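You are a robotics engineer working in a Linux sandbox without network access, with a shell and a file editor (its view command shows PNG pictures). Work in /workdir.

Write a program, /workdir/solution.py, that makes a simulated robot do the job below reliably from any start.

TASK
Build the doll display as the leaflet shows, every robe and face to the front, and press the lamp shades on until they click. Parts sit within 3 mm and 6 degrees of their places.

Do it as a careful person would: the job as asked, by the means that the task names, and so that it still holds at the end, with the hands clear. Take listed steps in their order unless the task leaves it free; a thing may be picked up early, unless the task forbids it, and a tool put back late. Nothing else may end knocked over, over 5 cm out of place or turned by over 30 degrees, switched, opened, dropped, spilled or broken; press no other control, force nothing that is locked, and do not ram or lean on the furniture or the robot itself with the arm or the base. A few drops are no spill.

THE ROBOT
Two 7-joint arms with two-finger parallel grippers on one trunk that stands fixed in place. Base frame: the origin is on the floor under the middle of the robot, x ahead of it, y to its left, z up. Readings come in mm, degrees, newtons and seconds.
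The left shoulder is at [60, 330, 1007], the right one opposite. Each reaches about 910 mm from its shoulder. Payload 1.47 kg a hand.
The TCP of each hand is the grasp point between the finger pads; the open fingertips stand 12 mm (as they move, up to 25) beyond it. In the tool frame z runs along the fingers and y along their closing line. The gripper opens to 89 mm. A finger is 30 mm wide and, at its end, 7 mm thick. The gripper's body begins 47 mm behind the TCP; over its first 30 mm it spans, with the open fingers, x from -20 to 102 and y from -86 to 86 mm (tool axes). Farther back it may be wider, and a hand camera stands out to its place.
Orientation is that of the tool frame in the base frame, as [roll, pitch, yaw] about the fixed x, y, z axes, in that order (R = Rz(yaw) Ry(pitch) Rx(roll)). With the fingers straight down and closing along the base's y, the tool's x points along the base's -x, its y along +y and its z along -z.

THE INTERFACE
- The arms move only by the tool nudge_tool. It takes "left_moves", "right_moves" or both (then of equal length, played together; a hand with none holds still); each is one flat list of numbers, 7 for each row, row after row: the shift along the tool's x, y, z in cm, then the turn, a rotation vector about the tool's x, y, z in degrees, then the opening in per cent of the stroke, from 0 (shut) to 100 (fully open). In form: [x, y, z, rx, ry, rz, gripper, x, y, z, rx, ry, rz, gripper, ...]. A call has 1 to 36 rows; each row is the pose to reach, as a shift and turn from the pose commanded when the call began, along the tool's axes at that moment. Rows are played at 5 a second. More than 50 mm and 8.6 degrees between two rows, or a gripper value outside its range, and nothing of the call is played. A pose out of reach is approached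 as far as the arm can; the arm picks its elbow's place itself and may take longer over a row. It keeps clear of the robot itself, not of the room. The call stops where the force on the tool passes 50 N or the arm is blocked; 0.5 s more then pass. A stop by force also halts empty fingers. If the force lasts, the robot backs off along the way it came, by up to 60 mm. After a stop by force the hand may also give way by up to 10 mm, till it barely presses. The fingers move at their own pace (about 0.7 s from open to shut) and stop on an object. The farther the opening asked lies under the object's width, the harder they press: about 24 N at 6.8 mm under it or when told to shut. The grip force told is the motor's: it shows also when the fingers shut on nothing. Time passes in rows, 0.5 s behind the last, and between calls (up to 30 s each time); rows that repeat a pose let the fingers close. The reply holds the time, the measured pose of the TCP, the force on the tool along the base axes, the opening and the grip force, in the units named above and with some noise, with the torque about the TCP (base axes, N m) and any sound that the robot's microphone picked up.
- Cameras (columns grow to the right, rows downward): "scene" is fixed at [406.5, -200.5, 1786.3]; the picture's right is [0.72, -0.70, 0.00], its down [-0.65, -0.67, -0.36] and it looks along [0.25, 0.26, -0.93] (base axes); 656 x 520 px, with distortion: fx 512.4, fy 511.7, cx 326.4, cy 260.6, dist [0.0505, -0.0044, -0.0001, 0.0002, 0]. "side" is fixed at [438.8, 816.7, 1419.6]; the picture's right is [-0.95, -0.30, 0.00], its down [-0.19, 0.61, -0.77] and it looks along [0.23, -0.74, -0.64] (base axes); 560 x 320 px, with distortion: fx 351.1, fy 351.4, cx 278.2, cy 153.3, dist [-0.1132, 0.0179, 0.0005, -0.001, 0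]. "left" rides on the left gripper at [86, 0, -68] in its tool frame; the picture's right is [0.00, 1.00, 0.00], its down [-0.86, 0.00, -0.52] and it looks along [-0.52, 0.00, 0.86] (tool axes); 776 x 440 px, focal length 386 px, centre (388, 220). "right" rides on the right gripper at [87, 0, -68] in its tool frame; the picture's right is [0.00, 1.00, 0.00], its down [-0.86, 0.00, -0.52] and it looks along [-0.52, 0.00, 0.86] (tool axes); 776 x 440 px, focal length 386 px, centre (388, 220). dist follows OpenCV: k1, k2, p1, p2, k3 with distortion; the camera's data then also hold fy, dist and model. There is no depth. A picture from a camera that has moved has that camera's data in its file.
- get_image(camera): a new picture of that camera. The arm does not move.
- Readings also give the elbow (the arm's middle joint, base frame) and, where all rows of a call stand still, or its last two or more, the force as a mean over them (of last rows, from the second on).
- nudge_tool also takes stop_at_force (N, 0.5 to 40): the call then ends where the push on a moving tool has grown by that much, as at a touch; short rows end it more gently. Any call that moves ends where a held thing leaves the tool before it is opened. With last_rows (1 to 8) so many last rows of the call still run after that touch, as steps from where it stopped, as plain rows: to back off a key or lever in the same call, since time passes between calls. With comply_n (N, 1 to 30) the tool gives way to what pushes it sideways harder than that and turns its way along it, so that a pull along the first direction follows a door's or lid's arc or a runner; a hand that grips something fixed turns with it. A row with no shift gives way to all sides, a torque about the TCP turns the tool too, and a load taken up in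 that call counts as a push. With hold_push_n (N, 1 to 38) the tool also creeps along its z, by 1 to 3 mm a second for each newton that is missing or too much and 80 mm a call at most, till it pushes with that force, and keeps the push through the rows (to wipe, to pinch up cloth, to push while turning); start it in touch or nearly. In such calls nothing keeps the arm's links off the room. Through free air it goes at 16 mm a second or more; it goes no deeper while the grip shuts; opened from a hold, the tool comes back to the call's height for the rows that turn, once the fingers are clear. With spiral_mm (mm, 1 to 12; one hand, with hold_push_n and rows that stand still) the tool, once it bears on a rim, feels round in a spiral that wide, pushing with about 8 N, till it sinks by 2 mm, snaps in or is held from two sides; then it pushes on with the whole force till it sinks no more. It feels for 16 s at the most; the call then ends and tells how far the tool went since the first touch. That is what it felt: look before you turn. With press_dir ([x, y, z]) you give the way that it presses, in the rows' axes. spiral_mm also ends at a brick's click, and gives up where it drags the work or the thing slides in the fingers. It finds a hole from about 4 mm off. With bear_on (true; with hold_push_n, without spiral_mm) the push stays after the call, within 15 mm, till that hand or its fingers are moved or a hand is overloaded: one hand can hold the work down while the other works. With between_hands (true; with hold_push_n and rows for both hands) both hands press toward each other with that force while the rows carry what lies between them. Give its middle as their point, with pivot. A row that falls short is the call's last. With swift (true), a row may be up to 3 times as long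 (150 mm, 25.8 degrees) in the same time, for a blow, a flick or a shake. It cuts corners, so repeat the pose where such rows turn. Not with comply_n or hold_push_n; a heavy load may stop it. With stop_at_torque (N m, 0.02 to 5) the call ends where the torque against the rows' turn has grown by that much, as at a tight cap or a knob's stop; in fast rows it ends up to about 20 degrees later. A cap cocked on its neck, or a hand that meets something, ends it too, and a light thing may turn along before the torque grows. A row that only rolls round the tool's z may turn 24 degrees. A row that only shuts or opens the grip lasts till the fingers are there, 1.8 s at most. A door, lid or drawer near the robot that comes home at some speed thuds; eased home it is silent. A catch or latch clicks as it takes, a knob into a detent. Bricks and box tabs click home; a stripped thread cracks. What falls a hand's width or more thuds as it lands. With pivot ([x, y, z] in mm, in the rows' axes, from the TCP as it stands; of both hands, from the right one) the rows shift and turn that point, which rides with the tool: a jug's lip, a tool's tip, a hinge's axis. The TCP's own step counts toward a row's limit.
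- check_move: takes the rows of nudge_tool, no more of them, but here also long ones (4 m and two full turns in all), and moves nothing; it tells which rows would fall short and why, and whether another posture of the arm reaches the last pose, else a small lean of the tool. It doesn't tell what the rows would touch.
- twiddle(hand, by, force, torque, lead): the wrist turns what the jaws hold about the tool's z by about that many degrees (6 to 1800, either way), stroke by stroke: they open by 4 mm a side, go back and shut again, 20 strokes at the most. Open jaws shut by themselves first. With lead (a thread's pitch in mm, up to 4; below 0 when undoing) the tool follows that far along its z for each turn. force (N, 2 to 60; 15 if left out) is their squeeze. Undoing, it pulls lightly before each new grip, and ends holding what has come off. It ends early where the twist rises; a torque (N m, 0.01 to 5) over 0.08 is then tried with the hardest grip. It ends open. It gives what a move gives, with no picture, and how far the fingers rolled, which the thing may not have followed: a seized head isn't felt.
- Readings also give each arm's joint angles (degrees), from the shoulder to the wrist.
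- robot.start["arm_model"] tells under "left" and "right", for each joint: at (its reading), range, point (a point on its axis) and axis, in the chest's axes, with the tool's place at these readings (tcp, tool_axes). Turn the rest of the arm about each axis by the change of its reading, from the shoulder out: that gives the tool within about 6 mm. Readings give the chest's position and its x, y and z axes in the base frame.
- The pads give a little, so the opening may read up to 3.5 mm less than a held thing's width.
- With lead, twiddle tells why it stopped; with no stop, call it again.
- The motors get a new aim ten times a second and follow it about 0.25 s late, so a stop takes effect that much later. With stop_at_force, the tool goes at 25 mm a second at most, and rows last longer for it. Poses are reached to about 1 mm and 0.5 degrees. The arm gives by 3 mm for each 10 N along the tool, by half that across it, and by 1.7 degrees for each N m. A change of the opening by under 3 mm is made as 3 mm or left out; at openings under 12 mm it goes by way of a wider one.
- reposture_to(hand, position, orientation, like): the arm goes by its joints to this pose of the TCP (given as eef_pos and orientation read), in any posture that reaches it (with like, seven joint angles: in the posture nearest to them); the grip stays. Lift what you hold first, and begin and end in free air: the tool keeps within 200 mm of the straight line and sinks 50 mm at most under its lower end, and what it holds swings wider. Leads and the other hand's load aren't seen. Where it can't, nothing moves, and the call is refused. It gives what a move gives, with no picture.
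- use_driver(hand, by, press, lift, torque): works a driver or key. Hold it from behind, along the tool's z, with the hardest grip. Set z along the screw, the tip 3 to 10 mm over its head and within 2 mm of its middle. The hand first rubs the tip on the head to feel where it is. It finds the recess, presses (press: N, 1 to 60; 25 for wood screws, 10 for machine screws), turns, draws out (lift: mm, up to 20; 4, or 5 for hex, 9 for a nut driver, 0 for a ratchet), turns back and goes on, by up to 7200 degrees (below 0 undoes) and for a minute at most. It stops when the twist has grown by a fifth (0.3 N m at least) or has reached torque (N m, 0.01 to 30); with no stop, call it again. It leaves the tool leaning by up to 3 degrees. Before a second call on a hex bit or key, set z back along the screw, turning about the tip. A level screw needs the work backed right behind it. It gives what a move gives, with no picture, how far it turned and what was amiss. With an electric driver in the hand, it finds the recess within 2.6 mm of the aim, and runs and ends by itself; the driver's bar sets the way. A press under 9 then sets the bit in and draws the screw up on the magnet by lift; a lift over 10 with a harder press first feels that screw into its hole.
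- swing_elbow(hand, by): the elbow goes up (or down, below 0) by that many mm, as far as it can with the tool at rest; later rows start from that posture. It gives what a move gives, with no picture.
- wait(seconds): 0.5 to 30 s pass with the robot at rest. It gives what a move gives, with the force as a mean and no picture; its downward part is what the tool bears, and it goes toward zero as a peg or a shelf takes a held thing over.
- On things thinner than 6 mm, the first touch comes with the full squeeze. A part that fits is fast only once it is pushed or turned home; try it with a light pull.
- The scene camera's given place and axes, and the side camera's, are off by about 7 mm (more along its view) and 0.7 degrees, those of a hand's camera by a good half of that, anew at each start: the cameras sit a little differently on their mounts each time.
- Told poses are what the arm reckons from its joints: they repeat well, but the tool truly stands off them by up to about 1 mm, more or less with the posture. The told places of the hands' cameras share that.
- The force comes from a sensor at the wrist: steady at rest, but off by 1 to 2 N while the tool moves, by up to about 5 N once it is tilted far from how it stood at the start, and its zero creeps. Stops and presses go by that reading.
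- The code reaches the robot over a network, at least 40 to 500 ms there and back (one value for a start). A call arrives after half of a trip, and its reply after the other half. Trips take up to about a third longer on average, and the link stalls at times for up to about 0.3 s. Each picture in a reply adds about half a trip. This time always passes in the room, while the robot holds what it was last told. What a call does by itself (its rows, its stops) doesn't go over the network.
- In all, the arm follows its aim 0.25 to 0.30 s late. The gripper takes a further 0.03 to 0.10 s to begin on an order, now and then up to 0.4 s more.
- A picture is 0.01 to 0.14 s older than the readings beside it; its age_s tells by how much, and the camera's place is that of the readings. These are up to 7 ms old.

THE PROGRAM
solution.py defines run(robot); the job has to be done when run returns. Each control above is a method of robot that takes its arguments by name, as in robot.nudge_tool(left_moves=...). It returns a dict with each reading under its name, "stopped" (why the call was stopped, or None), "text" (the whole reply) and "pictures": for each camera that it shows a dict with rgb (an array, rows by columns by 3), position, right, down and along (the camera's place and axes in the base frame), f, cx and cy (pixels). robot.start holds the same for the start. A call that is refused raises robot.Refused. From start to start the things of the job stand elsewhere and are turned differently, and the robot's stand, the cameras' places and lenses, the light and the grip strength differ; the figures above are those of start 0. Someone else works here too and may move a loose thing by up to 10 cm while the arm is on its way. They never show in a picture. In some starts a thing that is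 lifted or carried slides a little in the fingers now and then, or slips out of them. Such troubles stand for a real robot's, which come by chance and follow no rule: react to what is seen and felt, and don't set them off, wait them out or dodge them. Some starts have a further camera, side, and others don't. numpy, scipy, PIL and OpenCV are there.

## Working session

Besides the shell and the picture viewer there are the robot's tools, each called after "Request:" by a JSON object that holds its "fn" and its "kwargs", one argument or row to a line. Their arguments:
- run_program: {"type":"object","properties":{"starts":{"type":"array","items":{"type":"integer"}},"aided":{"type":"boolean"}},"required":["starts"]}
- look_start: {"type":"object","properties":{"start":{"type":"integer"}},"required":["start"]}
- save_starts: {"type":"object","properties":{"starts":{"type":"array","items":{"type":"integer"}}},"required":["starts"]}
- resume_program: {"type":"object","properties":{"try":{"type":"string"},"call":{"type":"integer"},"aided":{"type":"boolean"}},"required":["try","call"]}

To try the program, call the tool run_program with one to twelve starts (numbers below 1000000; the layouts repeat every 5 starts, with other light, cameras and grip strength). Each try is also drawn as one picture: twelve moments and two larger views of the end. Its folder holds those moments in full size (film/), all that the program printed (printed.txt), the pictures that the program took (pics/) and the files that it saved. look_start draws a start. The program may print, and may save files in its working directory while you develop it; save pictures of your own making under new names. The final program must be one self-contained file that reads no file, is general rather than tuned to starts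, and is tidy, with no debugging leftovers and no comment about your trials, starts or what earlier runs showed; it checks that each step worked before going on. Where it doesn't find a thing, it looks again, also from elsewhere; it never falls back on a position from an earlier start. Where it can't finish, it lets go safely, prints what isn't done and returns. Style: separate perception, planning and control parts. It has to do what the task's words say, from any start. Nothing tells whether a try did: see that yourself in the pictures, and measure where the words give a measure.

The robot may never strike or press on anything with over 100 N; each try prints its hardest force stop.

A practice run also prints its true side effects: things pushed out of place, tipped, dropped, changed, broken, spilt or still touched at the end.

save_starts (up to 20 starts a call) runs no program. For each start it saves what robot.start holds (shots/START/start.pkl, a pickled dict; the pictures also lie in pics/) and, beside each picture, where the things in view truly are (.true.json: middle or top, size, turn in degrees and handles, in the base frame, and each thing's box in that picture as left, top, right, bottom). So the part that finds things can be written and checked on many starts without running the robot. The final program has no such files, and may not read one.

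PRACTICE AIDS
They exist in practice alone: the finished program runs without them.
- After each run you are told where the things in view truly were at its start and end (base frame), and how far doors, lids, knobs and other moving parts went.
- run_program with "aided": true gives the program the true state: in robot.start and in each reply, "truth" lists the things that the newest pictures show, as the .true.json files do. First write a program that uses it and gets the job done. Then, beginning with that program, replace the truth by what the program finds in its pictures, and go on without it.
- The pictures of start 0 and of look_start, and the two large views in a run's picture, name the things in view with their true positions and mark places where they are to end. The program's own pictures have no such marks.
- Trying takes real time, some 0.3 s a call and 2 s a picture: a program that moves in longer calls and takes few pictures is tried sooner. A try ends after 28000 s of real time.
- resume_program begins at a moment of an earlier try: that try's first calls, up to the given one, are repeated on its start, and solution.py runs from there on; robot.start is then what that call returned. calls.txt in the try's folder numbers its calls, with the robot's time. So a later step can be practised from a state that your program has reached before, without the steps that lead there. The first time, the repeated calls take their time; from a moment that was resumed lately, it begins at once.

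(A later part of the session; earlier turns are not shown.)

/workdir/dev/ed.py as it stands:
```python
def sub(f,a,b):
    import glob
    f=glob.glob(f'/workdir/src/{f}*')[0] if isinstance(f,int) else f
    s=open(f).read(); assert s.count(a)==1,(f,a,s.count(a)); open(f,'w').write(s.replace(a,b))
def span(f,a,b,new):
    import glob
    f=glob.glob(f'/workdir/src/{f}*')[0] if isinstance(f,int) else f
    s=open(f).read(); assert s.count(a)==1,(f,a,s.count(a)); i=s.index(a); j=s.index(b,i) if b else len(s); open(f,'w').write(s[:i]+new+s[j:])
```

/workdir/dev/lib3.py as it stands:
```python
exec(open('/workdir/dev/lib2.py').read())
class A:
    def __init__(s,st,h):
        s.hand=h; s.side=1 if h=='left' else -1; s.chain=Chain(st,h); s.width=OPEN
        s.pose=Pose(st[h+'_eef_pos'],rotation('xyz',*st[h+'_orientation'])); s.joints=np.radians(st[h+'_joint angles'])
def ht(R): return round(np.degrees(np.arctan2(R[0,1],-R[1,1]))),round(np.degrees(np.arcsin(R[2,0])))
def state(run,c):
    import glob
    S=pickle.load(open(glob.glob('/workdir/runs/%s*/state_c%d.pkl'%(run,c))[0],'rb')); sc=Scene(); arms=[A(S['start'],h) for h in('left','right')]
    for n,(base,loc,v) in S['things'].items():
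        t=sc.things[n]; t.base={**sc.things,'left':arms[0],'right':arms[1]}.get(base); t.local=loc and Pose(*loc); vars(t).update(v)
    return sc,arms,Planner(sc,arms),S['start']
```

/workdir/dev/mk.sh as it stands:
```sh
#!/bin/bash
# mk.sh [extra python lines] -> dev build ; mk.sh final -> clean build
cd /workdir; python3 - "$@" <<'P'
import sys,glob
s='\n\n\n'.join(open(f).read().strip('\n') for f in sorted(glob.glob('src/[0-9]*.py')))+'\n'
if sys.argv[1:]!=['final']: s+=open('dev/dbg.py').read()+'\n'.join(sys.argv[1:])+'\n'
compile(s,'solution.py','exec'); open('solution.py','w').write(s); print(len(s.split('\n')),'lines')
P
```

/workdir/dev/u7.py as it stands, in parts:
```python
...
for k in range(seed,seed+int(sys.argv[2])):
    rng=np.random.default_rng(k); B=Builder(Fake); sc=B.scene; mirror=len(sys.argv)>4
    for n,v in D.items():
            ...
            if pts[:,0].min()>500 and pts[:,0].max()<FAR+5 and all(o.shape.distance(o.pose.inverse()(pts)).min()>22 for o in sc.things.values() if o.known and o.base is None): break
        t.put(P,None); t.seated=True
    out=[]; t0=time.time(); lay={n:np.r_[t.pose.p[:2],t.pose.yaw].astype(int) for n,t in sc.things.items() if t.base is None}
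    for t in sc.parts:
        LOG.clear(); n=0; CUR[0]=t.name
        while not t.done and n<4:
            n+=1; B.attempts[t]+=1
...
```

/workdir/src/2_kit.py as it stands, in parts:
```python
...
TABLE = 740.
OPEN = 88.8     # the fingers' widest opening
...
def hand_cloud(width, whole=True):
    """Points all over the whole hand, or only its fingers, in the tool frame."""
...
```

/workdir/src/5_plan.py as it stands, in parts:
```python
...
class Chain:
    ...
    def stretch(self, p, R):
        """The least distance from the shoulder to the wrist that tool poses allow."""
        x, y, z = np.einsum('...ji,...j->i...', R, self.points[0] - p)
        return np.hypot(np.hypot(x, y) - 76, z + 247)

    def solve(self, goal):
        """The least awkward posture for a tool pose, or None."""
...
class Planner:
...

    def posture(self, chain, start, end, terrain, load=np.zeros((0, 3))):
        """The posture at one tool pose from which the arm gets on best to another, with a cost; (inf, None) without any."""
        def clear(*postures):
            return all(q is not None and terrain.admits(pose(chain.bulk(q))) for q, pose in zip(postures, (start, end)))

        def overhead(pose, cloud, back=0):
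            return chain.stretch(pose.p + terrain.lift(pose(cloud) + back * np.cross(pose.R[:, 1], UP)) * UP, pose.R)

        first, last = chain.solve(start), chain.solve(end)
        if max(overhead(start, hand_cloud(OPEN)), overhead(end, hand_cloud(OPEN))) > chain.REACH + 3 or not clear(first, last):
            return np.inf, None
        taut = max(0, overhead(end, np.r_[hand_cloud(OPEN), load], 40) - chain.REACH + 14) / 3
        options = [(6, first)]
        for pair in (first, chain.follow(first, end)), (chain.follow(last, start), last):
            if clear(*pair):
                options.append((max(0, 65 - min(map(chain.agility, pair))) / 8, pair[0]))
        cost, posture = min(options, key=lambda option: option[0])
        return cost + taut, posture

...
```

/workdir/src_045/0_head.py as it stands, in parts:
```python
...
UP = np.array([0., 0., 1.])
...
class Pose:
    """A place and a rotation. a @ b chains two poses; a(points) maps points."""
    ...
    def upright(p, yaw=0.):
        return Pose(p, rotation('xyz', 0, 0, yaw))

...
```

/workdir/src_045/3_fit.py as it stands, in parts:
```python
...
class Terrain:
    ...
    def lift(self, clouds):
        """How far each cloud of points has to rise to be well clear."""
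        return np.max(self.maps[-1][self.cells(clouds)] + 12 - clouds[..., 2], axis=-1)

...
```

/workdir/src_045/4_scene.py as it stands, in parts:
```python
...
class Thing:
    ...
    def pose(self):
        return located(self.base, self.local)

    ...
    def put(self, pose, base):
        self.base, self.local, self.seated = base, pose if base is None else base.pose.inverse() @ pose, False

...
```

```bash
cd /workdir && export OMP_NUM_THREADS=1; sed -n 1,9p dev/u7.py > /tmp/d.py; echo "for n,v in D.items(): print(n, np.array(v).T.round().astype(int).tolist())" >> /tmp/d.py; python3 /tmp/d.py; grep -h "plan .*leaf\|plan step" runs/042_start{77,78,79,80,81}/log.txt | cut -c1-150
```

```text
dais [[735, 725, 731, 715, 729], [65, 59, 63, 64, 48], [-1, -3, 5, -2, 2]]
rack [[724, 745, 724, 723, 706], [311, 316, 320, 316, 305], [0, -13, 2, -1, 4]]
head block [[721, 724, 720, 718, 718], [-191, -209, -191, -186, -213], [2, 0, 1, 3, 3]]
stem block [[542, 551, 603, 593, 559], [300, 313, 332, 326, 255], [9, 7, -8, -1, -19]]
step [[599, 590, 564, 560, 563], [92, 74, 52, 68, 41], [-1, 0, -5, 10, -7]]
blue body [[815, 836, 832, 823, 822], [-135, -155, -150, -136, -155], [12, -12, 5, -3, 18]]
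purple body [[554, 594, 601, 571, 614], [-256, -248, -228, -243, -245], [1, -3, -9, -20, -30]]
left shade [[771, 679, 811, 768, 762], [-378, -381, -334, -352, -363], [-38, -28, -24, -22, 40]]
right shade [[705, 794, 713, 678, 820], [-333, -382, -372, -353, -376], [-23, -20, -12, 25, -13]]
pink body [[811, 833, 817, 827, 814], [-273, -251, -225, -226, -265], [20, 18, 22, 31, 12]]
yellow body [[560, 564, 606, 557, 558], [-112, -107, -137, -154, -163], [-34, -21, -12, -28, -27]]
green body [[634, 602, 634, 550, 624], [-318, -359, -333, -315, -327], [-6, -1, 15, -5, -8]]
green tree [[633, 713, 732, 695, 722], [325, 483, 486, 458, 450], [0, -2, -16, 15, -32]]
pink tree [[563, 569, 561, 626, 596], [452, 423, 467, 456, 386], [-28, 19, 33, 8, -19]]
[ 318   58 c50]   plan step left (-91,35) (-91,35) dais [760.8  64.8 760. ] 178.7 grip [-0.  -2.6 33. ] [180. -35.  90.] 
[ 706  408 c277]   plan right leaf left (-90,42) (-1,45) dais [801.3 -26.8 746. ] 178.9 grip [ -1.7   0.  152.6] [180. -45. 180.] 
[ 781  480 c323]   plan left leaf left (90,27) (-1,30) dais [805.4 153.7 746. ] -1.2 grip [  4.1   0.  151.9] [180. -30.   0.] 
[ 843  534 c358]   plan middle leaf left (90,27) (-1,33) dais [803.4  63.9 753. ] -1.2 grip [  5.2   0.  162. ] [180. -30.   0.] 
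[ 857  550 c371]   plan middle leaf left (90,30) (-1,35) dais [803.4  63.9 753. ] -1.2 grip [  4.8  -0.1 162.3] [-180.   -30.2   -0. ] 
[ 863  555 c374]   plan middle leaf left (-1,35) (-1,35) dais [803.5  64.1 753. ] -1.2 grip [  5.   -0.1 162.5] [179.9 -30.2   0. ] 
[ 873  564 c378]   plan middle leaf left (-1,35) (-1,35) dais [802.9  64.1 753. ] -1.2 grip [  4.9  -0.  162.5] [179.9 -30.3   0. ] 
[ 313   58 c49]   plan step left (-90,35) (-93,35) dais [751.4  57.5 760. ] -2.5 grip [ 0.   2.6 33. ] [-180.  -35.  -90.] 
[ 706  418 c279]   plan right leaf left (77,43) (-2,40) dais [790.1 -33.8 746. ] -2.4 grip [  2.5   0.  152.4] [180. -40.   0.] 
[ 752  462 c305]   plan left leaf left (77,32) (-3,35) dais [798.6 145.  746. ] -2.5 grip [  3.3   0.  152.2] [180. -35.   0.] 
[ 844  549 c357]   plan middle leaf left (77,27) (-3,34) dais [794.   55.9 753. ] -2.6 grip [  5.2   0.  162. ] [180. -30.   0.] 
[ 857  564 c370]   plan middle leaf left (78,30) (-2,35) dais [794.   55.9 753. ] -2.6 grip [  4.8  -0.1 162.9] [-179.7  -30.4    0.2] 
[ 863  569 c373]   plan middle leaf left (-2,36) (-2,35) dais [793.5  55.7 753. ] -2.5 grip [  4.9  -0.1 163. ] [-179.7  -30.4    0.3] 
[ 873  578 c377]   plan middle leaf left (-2,35) (-2,35) dais [793.7  55.7 753. ] -2.5 grip [  4.8  -0.1 163. ] [-179.7  -30.4    0.3] 
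[ 297   78 c50]   plan step left (85,35) (-85,35) dais [757.1  65.7 760. ] -175.0 grip [-0.  -2.6 33. ] [180. -35.  90.] 
[ 747  525 c277]   plan right leaf left (-88,42) (5,45) dais [807.7 -19.2 746. ] -175.0 grip [ -1.7   0.  152.6] [180. -45. 180.] 
[ 801  577 c303]   plan left leaf left (92,27) (5,30) dais [792.  158.9 746. ] 5.1 grip [  4.1   0.  151.9] [180. -30.   0.] 
[ 854  626 c328]   plan middle leaf left (-89,33) (5,33) dais [799.7  68.7 753. ] -175.0 grip [ -4.9   0.  158.6] [180. -30. 180.] 
[ 867  645 c338]   plan middle leaf left (-88,30) (5,33) dais [799.7  68.7 753. ] -175.0 grip [ -4.8   0.2 159.7] [-179.7  -29.5  179.8] 
[ 874  652 c341]   plan middle leaf left (5,33) (5,34) dais [799.6  68.7 753. ] -174.9 grip [ -5.1   0.1 165.2] [-179.9  -30.1  179.9] 
[ 885  662 c345]   plan middle leaf left (5,34) (5,34) dais [799.6  68.9 753. ] -174.9 grip [ -4.9   0.1 170.1] [-179.9  -30.9  179.8] 
[ 299   56 c50]   plan step left (-80,35) (-92,35) dais [740.5  62.8 760. ] -2.4 grip [ 0.   2.6 33. ] [-180.  -35.  -90.] 
[ 737  448 c323]   plan right leaf left (-91,32) (-2,35) dais [780.3 -29.  746. ] 177.6 grip [ -3.3   0.  152.2] [180. -35. 180.] 
[ 802  509 c362]   plan left leaf left (89,27) (-2,30) dais [787.1 150.8 746. ] -2.3 grip [  4.1   0.  151.9] [180. -30.   0.] 
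[ 848  546 c387]   plan middle leaf left (89,32) (-2,40) dais [784.   61.5 753. ] -2.4 grip [  4.1   0.  162.4] [180. -35.   0.] 
[ 860  561 c397]   plan middle leaf left (89,35) (-2,39) dais [784.   61.5 753. ] -2.4 grip [  4.5   0.  162.8] [179.9 -35.4  -0. ] 
[ 866  566 c400]   plan middle leaf left (-2,40) (-2,39) dais [782.9  61.4 753. ] -2.4 grip [  4.5  -0.  162.8] [179.9 -35.4   0. ] 
[ 875  575 c404]   plan middle leaf left (-2,39) (-2,39) dais [782.8  61.3 753. ] -2.4 grip [  4.5  -0.  162.9] [179.9 -35.5   0. ] 
[ 312   69 c52]   plan step left (83,35) (-88,35) dais [754.8  49.4 760. ] -177.5 grip [-0.  -2.6 33. ] [180. -35.  90.] 
[ 727  447 c275]   plan right leaf left (-86,42) (3,45) dais [801.9 -37.8 746. ] -176.9 grip [ -1.7   0.  152.6] [180. -45. 180.] 
[ 789  512 c314]   plan left leaf left (-86,33) (2,30) dais [793.3 140.9 746. ] -177.5 grip [ -4.1   0.  151.9] [180. -30. 180.] 
[ 856  576 c352]   plan middle leaf left (-86,33) (2,35) dais [798.   50.8 753. ] -177.6 grip [ -5.2   0.  162. ] [180. -30. 180.] 
[ 873  594 c365]   plan middle leaf left (-86,29) (2,33) dais [798.   50.8 753. ] -177.6 grip [ -5.   -0.2 162.6] [ 179.9  -29.4 -179.9] 
[ 879  599 c368]   plan middle leaf left (2,34) (2,35) dais [797.5  50.7 753. ] -177.6 grip [ -4.9  -0.2 162.7] [ 179.9  -29.5 -179.9] 
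[ 890  608 c372]   plan middle leaf left (2,34) (2,34) dais [797.3  50.8 753. ] -177.6 grip [ -4.9  -0.1 162.7] [ 179.9  -29.6 -179.9] 
```

```bash
cd /workdir && python3 - <<'P'
s=open('dev/u7.py').read()
s=s.replace("        t.put(P,None); t.seated=True\n","        if n in FIX: P=Pose.upright((*FIX[n][:2],TABLE),FIX[n][2])\n        t.put(P,None); t.seated=True\n")
s=s.replace("    rng=np.random.default_rng(k);","    FIX=eval(os.environ.get('FIX','{}'))\n    rng=np.random.default_rng(k);")
s=s.replace("        while not t.done and n<4:","        while not t.done and n<4 and os.environ.get('ONLY','') in t.name:")
open('dev/u7.py','w').write(s)
P
export OMP_NUM_THREADS=1 ONLY=leaf; (FIX="{'dais':(735,60,0),'rack':(745+8*(k%12//4),320,(-15,-5,5,15)[k%4])}" python3 dev/u7.py 0 12 0.5 > /tmp/a.txt 2>&1 & FIX="{'dais':(715,60,0),'rack':(745+8*(k%12//4),300,(-20,-10,0,10)[k%4])}" python3 dev/u7.py 0 12 0.5 >/tmp/b.txt 2>&1; wait); cat /tmp/a.txt /tmp/b.txt | cut -c1-300
```

```text
0 dais [735  60   0] [] 3s
1 dais [735  60   0] [] 3s
2 dais [735  60   0] [] 3s
3 dais [735  60   0] [] 2s
4 dais [735  60   0] [] 2s
5 dais [735  60   0] [] 3s
6 dais [735  60   0] [] 2s
7 dais [735  60   0] [] 2s
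8 dais [735  60   0] [] 2s
9 dais [735  60   0] ["right leaf[761 320  -5] x4 ['the hand found no way'] FAILED"] 3s
10 dais [735  60   0] [] 2s
11 dais [735  60   0] [] 2s
0 dais [715  60   0] [] 3s
1 dais [715  60   0] [] 3s
2 dais [715  60   0] [] 3s
3 dais [715  60   0] [] 2s
4 dais [715  60   0] [] 2s
5 dais [715  60   0] [] 2s
6 dais [715  60   0] [] 2s
7 dais [715  60   0] [] 2s
8 dais [715  60   0] [] 2s
9 dais [715  60   0] [] 2s
10 dais [715  60   0] ["left leaf[761 300   0] x4 ['the hand found no way'] FAILED", "middle leaf[761 300   0] x4 ['the hand found no way'] FAILED"] 4s
11 dais [715  60   0] [] 2s
```

```bash
cd /workdir && python3 - <<'P'
exec(open('dev/ed.py').read())
span(5,"        def overhead(pose, cloud, back=0):","        options = [(6, first)]",'''        def overhead(pose, cloud, back=0):
            """How much reach is missing when the hand is clear above a pose, and above the last of its way there."""
            return chain.stretch(pose.p + terrain.lift(pose(cloud) + back * np.cross(pose.R[:, 1], UP)) * UP, pose.R) - chain.REACH

        first, last, hand = chain.solve(start), chain.solve(end), hand_cloud(OPEN)
        if max(overhead(start, hand), overhead(end, hand)) > 3 or not clear(first, last):
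            return np.inf, None
        taut = max(0, overhead(start, load) + 3) + max(0, overhead(end, np.r_[hand, load], 40) + 14) / 3
''')
sub(5,"terrain, load=np.zeros((0, 3))):","terrain, load=np.zeros((1, 3))):")
P
export OMP_NUM_THREADS=1 ONLY=leaf; (TR="right leaf" FIX="{'dais':(735,60,0),'rack':(745+8*(k%12//4),320,(-15,-5,5,15)[k%4])}" python3 dev/u7.py 9 1 0.5 > /tmp/a.txt 2>&1 & TR="left leaf" FIX="{'dais':(715,60,0),'rack':(745+8*(k%12//4),300,(-20,-10,0,10)[k%4])}" python3 dev/u7.py 10 1 0.5 >/tmp/b.txt 2>&1; wait); cat /tmp/a.txt /tmp/b.txt | cut -c1-200
```

```text
     transfer False left (-95, 32) (0, 35) dais [803. -30. 746.] str 643 640 [-14.  64.  26.  38.   8.  84. -97.]
     swing_to True [ 450. -400. 1080.] [ -7. -32.  -4. 134.   2.  58. -12.]
     swing_to True [716. 268. 990.] [-18.  47.  24.  52.  14.  86. -96.]
     glide False left [716. 268. 990.] -> [756. 264. 936.] (-95, 32) [-18.  47.  24.  52.  14.  86. -96.] [(650, 990, 2, 3)]
     transfer False left (-95, 32) (0, 35) dais [803. -30. 746.] str 643 640 [-14.  64.  26.  38.   8.  84. -97.]
     swing_to True [716. 268. 990.] [-18.  47.  24.  52.  14.  86. -96.]
     glide False left [716. 268. 990.] -> [756. 264. 936.] (-95, 32) [-18.  47.  24.  52.  14.  86. -96.] [(650, 990, 2, 3)]
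     transfer False left (-95, 32) (0, 35) dais [803. -30. 746.] str 643 640 [-14.  64.  26.  38.   8.  84. -97.]
     swing_to True [716. 268. 990.] [-18.  47.  24.  52.  14.  86. -96.]
     glide False left [716. 268. 990.] -> [756. 264. 936.] (-95, 32) [-18.  47.  24.  52.  14.  86. -96.] [(650, 990, 2, 3)]
     transfer False left (-95, 32) (0, 35) dais [803. -30. 746.] str 643 640 [-14.  64.  26.  38.   8.  84. -97.]
     swing_to True [716. 268. 990.] [-18.  47.  24.  52.  14.  86. -96.]
     glide False left [716. 268. 990.] -> [756. 264. 936.] (-95, 32) [-18.  47.  24.  52.  14.  86. -96.] [(650, 990, 2, 3)]
9 dais [735  60   0] ["right leaf[761 320  -5] x4 ['the hand found no way'] FAILED"] 3s
     transfer False left (90, 22) (0, 25) dais [783. 150. 746.] str 639 585 [ 11.  59. -17.  42.  -8.  81.  94.]
     glide True left [785. -30. 990.] -> [785. -30. 990.] (0, 45) [ 42.  48. -21.  64. -14.  32.  43.] 
     swing_to True [721. 356. 990.] [ 15.  44. -18.  53. -10.  84.  93.]
     glide True left [761. 358. 936.] -> [761. 358. 936.] (90, 22) [ 10.  63. -17.  28.  -7.  90.  92.] 
     transfer True left (90, 25) (0, 25) dais [783. 150. 746.] str 645 585 [20. 44. -7. 74. -3. 38. 18.]
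     glide True left [ 748.  150. 1057.] -> [748. 150. 917.] (0, 25) [16. 30.  1. 71. -9. 56. 20.] 
     transfer True left (0, 25) (0, 25) dais [783. 150. 746.] str 593 585 [20. 44. -7. 74. -3. 38. 18.]
     glide True left [ 788.  150. 1047.] -> [788. 150. 917.] (0, 25) [15. 41.  1. 54. -8. 61. 18.] 
     transfer True left (0, 25) (0, 25) dais [783. 150. 746.] str 588 585 [20. 44. -7. 74. -3. 38. 18.]
10 dais [715  60   0] ["middle leaf[761 300   0] x4 ['the hand found no way'] FAILED"] 3s
```

```bash
cd /workdir && python3 - <<'P'
exec(open('dev/ed.py').read())
sub(5,"taut = max(0, overhead(start, load) + 3) + max(0,","taut = max(0,")
sub(5,"terrain, load=np.zeros((1, 3))):","terrain, load=np.zeros((0, 3))):")
P
awk 'length>140{print FILENAME": "FNR": "length}' src/*.py; dev/mk.sh "LIMIT=6"
```

```text
src/2_kit.py: 48: 142
src/2_kit.py: 143: 141
src/2_kit.py: 147: 142
src/2_kit.py: 153: 147
src/3_fit.py: 439: 143
src/4_scene.py: 163: 147
src/5_plan.py: 237: 141
src/5_plan.py: 245: 142
2159 lines
```

Request:
{"fn": "run_program", "kwargs": {
  "starts": [91,92,93,94,95,96]
}}

```text
start 91: the program ran to its end; ended at 2104 s after 1193 calls; force stops 0; side effects: none; picture: runs/045_start91/film.png
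truly, at the start (base frame, mm): black dais middle [729.0, 48.0, 755.0], turned -88.0 degrees; red step middle [563.0, 41.0, 765.0], turned -97.0 degrees; gold screen leaf middle [702.0, 354.0, 823.0], turned 4.0 degrees; gold screen leaf middle [705.0, 309.0, 823.0], turned 4.0 degrees; gold screen leaf middle [709.0, 256.0, 823.0], turned 4.0 degrees; blue doll body middle [822.0, -155.0, 763.0], turned -72.0 degrees; tall-hatted doll head middle [694.0, -243.0, 779.0], turned -94.0 degrees; purple doll body middle [614.0, -245.0, 763.0], turned -119.0 degrees; crowned doll head middle [691.0, -187.0, 773.0], turned -76.0 degrees; pink doll body middle [814.0, -265.0, 760.0], turned -77.0 degrees; bare doll head middle [748.0, -268.0, 771.0], turned -103.0 degrees; yellow doll body middle [558.0, -162.0, 760.0], turned -117.0 degrees; bare doll head middle [741.0, -156.0, 771.0], turned -67.0 degrees; green doll body middle [624.0, -327.0, 760.0], turned -97.0 degrees; bare doll head middle [745.0, -212.0, 771.0], turned -85.0 degrees; black lamp stem middle [568.0, 281.0, 785.0], turned -109.0 degrees
truly, at the end (base frame, mm): black dais middle [729.0, 48.0, 755.0], turned -88.0 degrees; red step middle [755.0, 50.0, 785.0], turned 93.0 degrees; gold screen leaf middle [793.0, 141.0, 823.0], turned 92.0 degrees; gold screen leaf middle [797.0, 51.0, 823.0], turned -88.0 degrees; gold screen leaf middle [801.0, -38.0, 823.0], turned 93.0 degrees; blue doll body middle [753.0, 92.0, 823.0], turned -86.0 degrees; tall-hatted doll head middle [753.0, 92.0, 863.0], turned -87.0 degrees; purple doll body middle [757.0, 8.0, 823.0], turned -87.0 degrees; crowned doll head middle [757.0, 9.0, 856.0], turned -87.0 degrees; pink doll body middle [680.0, 106.0, 780.0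], turned -87.0 degrees; bare doll head middle [685.0, -13.0, 807.0], turned -87.0 degrees; yellow doll body middle [683.0, 46.0, 780.0], turned -87.0 degrees; bare doll head middle [680.0, 107.0, 807.0], turned -89.0 degrees; green doll body middle [685.0, -13.0, 780.0], turned -88.0 degrees; bare doll head middle [684.0, 46.0, 807.0], turned -88.0 degrees; black lamp stem middle [750.0, 160.0, 823.0], turned -134.0 degrees
middle leaf: it didn't go in
middle leaf: it didn't go in
middle leaf: the middle leaf isn't where it was

start 92: the program ran to its end; ended at 1041 s after 583 calls; force stops 0; side effects: none; picture: runs/045_start92/film.png
truly, at the start (base frame, mm): black dais middle [735.0, 65.0, 755.0], turned -91.0 degrees; red step middle [598.0, 92.0, 765.0], turned -91.0 degrees; gold screen leaf middle [724.0, 360.0, 823.0], turned -1.0 degrees; gold screen leaf middle [723.0, 315.0, 823.0], turned -1.0 degrees; gold screen leaf middle [723.0, 262.0, 823.0], turned -1.0 degrees; blue doll body middle [816.0, -135.0, 763.0], turned -77.0 degrees; tall-hatted doll head middle [697.0, -220.0, 779.0], turned -95.0 degrees; purple doll body middle [555.0, -256.0, 763.0], turned -88.0 degrees; crowned doll head middle [695.0, -164.0, 773.0], turned -77.0 degrees; pink doll body middle [812.0, -273.0, 760.0], turned -70.0 degrees; bare doll head middle [750.0, -247.0, 771.0], turned -104.0 degrees; yellow doll body middle [560.0, -112.0, 760.0], turned -123.0 degrees; bare doll head middle [747.0, -135.0, 771.0], turned -68.0 degrees; green doll body middle [634.0, -318.0, 760.0], turned -95.0 degrees; bare doll head middle [748.0, -191.0, 771.0], turned -86.0 degrees; black lamp stem middle [538.0, 328.0, 785.0], turned -81.0 degrees
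truly, at the end (base frame, mm): black dais middle [735.0, 65.0, 755.0], turned -91.0 degrees; red step middle [761.0, 65.0, 785.0], turned -91.0 degrees; gold screen leaf middle [804.0, 153.0, 823.0], turned -91.0 degrees; gold screen leaf middle [803.0, 63.0, 823.0], turned -91.0 degrees; gold screen leaf middle [800.0, -27.0, 823.0], turned 89.0 degrees; blue doll body middle [762.0, 107.0, 823.0], turned -90.0 degrees; tall-hatted doll head middle [762.0, 107.0, 863.0], turned -93.0 degrees; purple doll body middle [760.0, 23.0, 823.0], turned -91.0 degrees; crowned doll head middle [760.0, 24.0, 856.0], turned -91.0 degrees; pink doll body middle [690.0, 126.0, 780.0], turned -90.0 degrees; bare doll head middle [688.0, 6.0, 807.0], turned -91.0 degrees; yellow doll body middle [689.0, 66.0, 780.0], turned -91.0 degrees; bare doll head middle [690.0, 126.0, 807.0], turned -92.0 degrees; green doll body middle [688.0, 6.0, 780.0], turned -91.0 degrees; bare doll head middle [689.0, 66.0, 807.0], turned -91.0 degrees; black lamp stem middle [759.0, -45.0, 823.0], turned -53.0 degrees

start 93: the program ran to its end; ended at 1059 s after 633 calls; force stops 0; side effects: none; picture: runs/045_start93/film.png
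truly, at the start (base frame, mm): black dais middle [726.0, 58.0, 755.0], turned -92.0 degrees; red step middle [590.0, 74.0, 765.0], turned -90.0 degrees; gold screen leaf middle [755.0, 364.0, 823.0], turned -13.0 degrees; gold screen leaf middle [745.0, 320.0, 823.0], turned -13.0 degrees; gold screen leaf middle [734.0, 268.0, 823.0], turned -13.0 degrees; blue doll body middle [837.0, -155.0, 763.0], turned -102.0 degrees; tall-hatted doll head middle [699.0, -238.0, 779.0], turned -97.0 degrees; purple doll body middle [595.0, -248.0, 763.0], turned -92.0 degrees; crowned doll head middle [699.0, -182.0, 773.0], turned -79.0 degrees; pink doll body middle [833.0, -251.0, 760.0], turned -71.0 degrees; bare doll head middle [751.0, -266.0, 771.0], turned -106.0 degrees; yellow doll body middle [564.0, -107.0, 760.0], turned -111.0 degrees; bare doll head middle [751.0, -154.0, 771.0], turned -70.0 degrees; green doll body middle [602.0, -359.0, 760.0], turned -91.0 degrees; bare doll head middle [751.0, -210.0, 771.0], turned -88.0 degrees; black lamp stem middle [548.0, 341.0, 785.0], turned -83.0 degrees
truly, at the end (base frame, mm): black dais middle [726.0, 59.0, 755.0], turned -92.0 degrees; red step middle [752.0, 57.0, 785.0], turned -92.0 degrees; gold screen leaf middle [797.0, 145.0, 823.0], turned -92.0 degrees; gold screen leaf middle [793.0, 56.0, 823.0], turned -92.0 degrees; gold screen leaf middle [790.0, -34.0, 823.0], turned -92.0 degrees; blue doll body middle [754.0, 99.0, 823.0], turned -92.0 degrees; tall-hatted doll head middle [754.0, 99.0, 863.0], turned -94.0 degrees; purple doll body middle [751.0, 16.0, 823.0], turned -91.0 degrees; crowned doll head middle [750.0, 16.0, 856.0], turned -92.0 degrees; pink doll body middle [682.0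, 121.0, 780.0], turned -92.0 degrees; bare doll head middle [677.0, 1.0, 807.0], turned -92.0 degrees; yellow doll body middle [680.0, 61.0, 780.0], turned -91.0 degrees; bare doll head middle [683.0, 121.0, 807.0], turned -94.0 degrees; green doll body middle [677.0, 1.0, 780.0], turned -91.0 degrees; bare doll head middle [680.0, 60.0, 807.0], turned -91.0 degrees; black lamp stem middle [757.0, 168.0, 823.0], turned -66.0 degrees

start 94: the program ran to its end; ended at 1502 s after 960 calls; force stops 0; side effects: none; picture: runs/045_start94/film.png
truly, at the start (base frame, mm): black dais middle [732.0, 63.0, 755.0], turned -85.0 degrees; red step middle [565.0, 52.0, 765.0], turned -95.0 degrees; gold screen leaf middle [723.0, 369.0, 823.0], turned 1.0 degrees; gold screen leaf middle [724.0, 324.0, 823.0], turned 1.0 degrees; gold screen leaf middle [726.0, 271.0, 823.0], turned 1.0 degrees; blue doll body middle [831.0, -150.0, 763.0], turned -84.0 degrees; tall-hatted doll head middle [694.0, -220.0, 779.0], turned -96.0 degrees; purple doll body middle [601.0, -228.0, 763.0], turned -98.0 degrees; crowned doll head middle [694.0, -164.0, 773.0], turned -78.0 degrees; pink doll body middle [817.0, -225.0, 760.0], turned -68.0 degrees; bare doll head middle [747.0, -248.0, 771.0], turned -105.0 degrees; yellow doll body middle [606.0, -137.0, 760.0], turned -102.0 degrees; bare doll head middle [746.0, -136.0, 771.0], turned -69.0 degrees; green doll body middle [634.0, -334.0, 760.0], turned -74.0 degrees; bare doll head middle [746.0, -192.0, 771.0], turned -87.0 degrees; black lamp stem middle [608.0, 360.0, 785.0], turned -98.0 degrees
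truly, at the end (base frame, mm): black dais middle [732.0, 63.0, 755.0], turned -85.0 degrees; red step middle [759.0, 65.0, 785.0], turned 95.0 degrees; gold screen leaf middle [792.0, 159.0, 823.0], turned -85.0 degrees; gold screen leaf middle [788.0, 70.0, 834.0], turned 94.0 degrees; gold screen leaf middle [808.0, -21.0, 823.0], turned 95.0 degrees; blue doll body middle [755.0, 107.0, 823.0], turned -85.0 degrees; tall-hatted doll head middle [755.0, 107.0, 863.0], turned -86.0 degrees; purple doll body middle [763.0, 24.0, 823.0], turned -83.0 degrees; crowned doll head middle [763.0, 23.0, 856.0], turned -85.0 degrees; pink doll body middle [817.0, -225.0, 760.0], turned -68.0 degrees; bare doll head middle [746.0, -247.0, 771.0], turned -106.0 degrees; yellow doll body middle [606.0, -137.0, 760.0], turned -102.0 degrees; bare doll head middle [746.0, -135.0, 771.0], turned -70.0 degrees; green doll body middle [634.0, -334.0, 760.0], turned -74.0 degrees; bare doll head middle [746.0, -191.0, 771.0], turned -88.0 degrees; black lamp stem middle [749.0, 175.0, 823.0], turned -77.0 degrees
middle leaf: it didn't go in
middle leaf: the middle leaf isn't where it was
middle leaf: the middle leaf isn't where it was
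middle leaf: the middle leaf isn't where it was
middle leaf: the middle leaf isn't where it was
middle leaf: the middle leaf isn't where it was
middle leaf: the middle leaf isn't where it was
ENOUGH

start 95: the program ran to its end; ended at 774 s after 557 calls; force stops 0; side effects: none; picture: runs/045_start95/film.png
truly, at the start (base frame, mm): black dais middle [715.0, 64.0, 755.0], turned -92.0 degrees; red step middle [560.0, 69.0, 765.0], turned -80.0 degrees; gold screen leaf middle [724.0, 365.0, 823.0], turned -2.0 degrees; gold screen leaf middle [723.0, 320.0, 823.0], turned -2.0 degrees; gold screen leaf middle [722.0, 267.0, 823.0], turned -2.0 degrees; blue doll body middle [823.0, -136.0, 763.0], turned -93.0 degrees; tall-hatted doll head middle [694.0, -215.0, 779.0], turned -94.0 degrees; purple doll body middle [571.0, -243.0, 763.0], turned -109.0 degrees; crowned doll head middle [690.0, -159.0, 773.0], turned -76.0 degrees; pink doll body middle [827.0, -226.0, 760.0], turned -59.0 degrees; bare doll head middle [747.0, -240.0, 771.0], turned -103.0 degrees; yellow doll body middle [557.0, -154.0, 760.0], turned -117.0 degrees; bare doll head middle [741.0, -128.0, 771.0], turned -67.0 degrees; green doll body middle [551.0, -315.0, 760.0], turned -94.0 degrees; bare doll head middle [744.0, -184.0, 771.0], turned -85.0 degrees; black lamp stem middle [594.0, 355.0, 785.0], turned -90.0 degrees
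truly, at the end (base frame, mm): black dais middle [715.0, 64.0, 755.0], turned -92.0 degrees; red step middle [741.0, 62.0, 785.0], turned -93.0 degrees; gold screen leaf middle [724.0, 365.0, 823.0], turned -2.0 degrees; gold screen leaf middle [723.0, 320.0, 823.0], turned -2.0 degrees; gold screen leaf middle [722.0, 267.0, 823.0], turned -2.0 degrees; blue doll body middle [884.0, -151.0, 763.0], turned -92.0 degrees; tall-hatted doll head middle [694.0, -215.0, 779.0], turned -94.0 degrees; purple doll body middle [571.0, -243.0, 763.0], turned -109.0 degrees; crowned doll head middle [690.0, -159.0, 773.0], turned -76.0 degrees; pink doll body middle [827.0, -226.0, 760.0], turned -59.0 degrees; bare doll head middle [747.0, -240.0, 771.0], turned -103.0 degrees; yellow doll body middle [557.0, -154.0, 760.0], turned -117.0 degrees; bare doll head middle [741.0, -128.0, 771.0], turned -67.0 degrees; green doll body middle [551.0, -315.0, 760.0], turned -94.0 degrees; bare doll head middle [744.0, -184.0, 771.0], turned -85.0 degrees; black lamp stem middle [594.0, 355.0, 785.0], turned -90.0 degrees
blue body: the blue body isn't where it was
blue body: the blue body isn't where it was
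blue body: the blue body isn't where it was
blue body: the blue body isn't where it was
blue body: the blue body isn't where it was
blue body: the blue body isn't where it was
blue body: the blue body isn't where it was
ENOUGH

start 96: the program ran to its end; ended at 1229 s after 847 calls; force stops 0; side effects: none; picture: runs/045_start96/film.png
truly, at the start (base frame, mm): black dais middle [729.0, 48.0, 755.0], turned -88.0 degrees; red step middle [563.0, 41.0, 765.0], turned -97.0 degrees; gold screen leaf middle [702.0, 354.0, 823.0], turned 4.0 degrees; gold screen leaf middle [705.0, 309.0, 823.0], turned 4.0 degrees; gold screen leaf middle [709.0, 256.0, 823.0], turned 4.0 degrees; blue doll body middle [822.0, -155.0, 763.0], turned -72.0 degrees; tall-hatted doll head middle [694.0, -243.0, 779.0], turned -94.0 degrees; purple doll body middle [614.0, -245.0, 763.0], turned -119.0 degrees; crowned doll head middle [691.0, -187.0, 773.0], turned -76.0 degrees; pink doll body middle [814.0, -265.0, 760.0], turned -77.0 degrees; bare doll head middle [748.0, -268.0, 771.0], turned -103.0 degrees; yellow doll body middle [558.0, -162.0, 760.0], turned -117.0 degrees; bare doll head middle [741.0, -156.0, 771.0], turned -67.0 degrees; green doll body middle [624.0, -327.0, 760.0], turned -97.0 degrees; bare doll head middle [745.0, -212.0, 771.0], turned -85.0 degrees; black lamp stem middle [568.0, 281.0, 785.0], turned -109.0 degrees
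truly, at the end (base frame, mm): black dais middle [729.0, 48.0, 755.0], turned -88.0 degrees; red step middle [755.0, 49.0, 785.0], turned 92.0 degrees; gold screen leaf middle [793.0, 141.0, 823.0], turned 92.0 degrees; gold screen leaf middle [784.0, 50.0, 834.0], turned 93.0 degrees; gold screen leaf middle [800.0, -39.0, 823.0], turned 92.0 degrees; blue doll body middle [754.0, 91.0, 823.0], turned -86.0 degrees; tall-hatted doll head middle [752.0, 92.0, 863.0], turned -88.0 degrees; purple doll body middle [757.0, 8.0, 823.0], turned -87.0 degrees; crowned doll head middle [757.0, 8.0, 856.0], turned -88.0 degrees; pink doll body middle [814.0, -265.0, 760.0], turned -77.0 degrees; bare doll head middle [748.0, -268.0, 771.0], turned -103.0 degrees; yellow doll body middle [558.0, -162.0, 760.0], turned -117.0 degrees; bare doll head middle [741.0, -156.0, 771.0], turned -67.0 degrees; green doll body middle [624.0, -327.0, 760.0], turned -97.0 degrees; bare doll head middle [745.0, -212.0, 771.0], turned -85.0 degrees; black lamp stem middle [760.0, -61.0, 823.0], turned -77.0 degrees
middle leaf: the middle leaf isn't where it was
middle leaf: the middle leaf isn't where it was
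middle leaf: the middle leaf isn't where it was
middle leaf: the middle leaf isn't where it was
middle leaf: the middle leaf isn't where it was
middle leaf: the middle leaf isn't where it was
middle leaf: the middle leaf isn't where it was
ENOUGH
```

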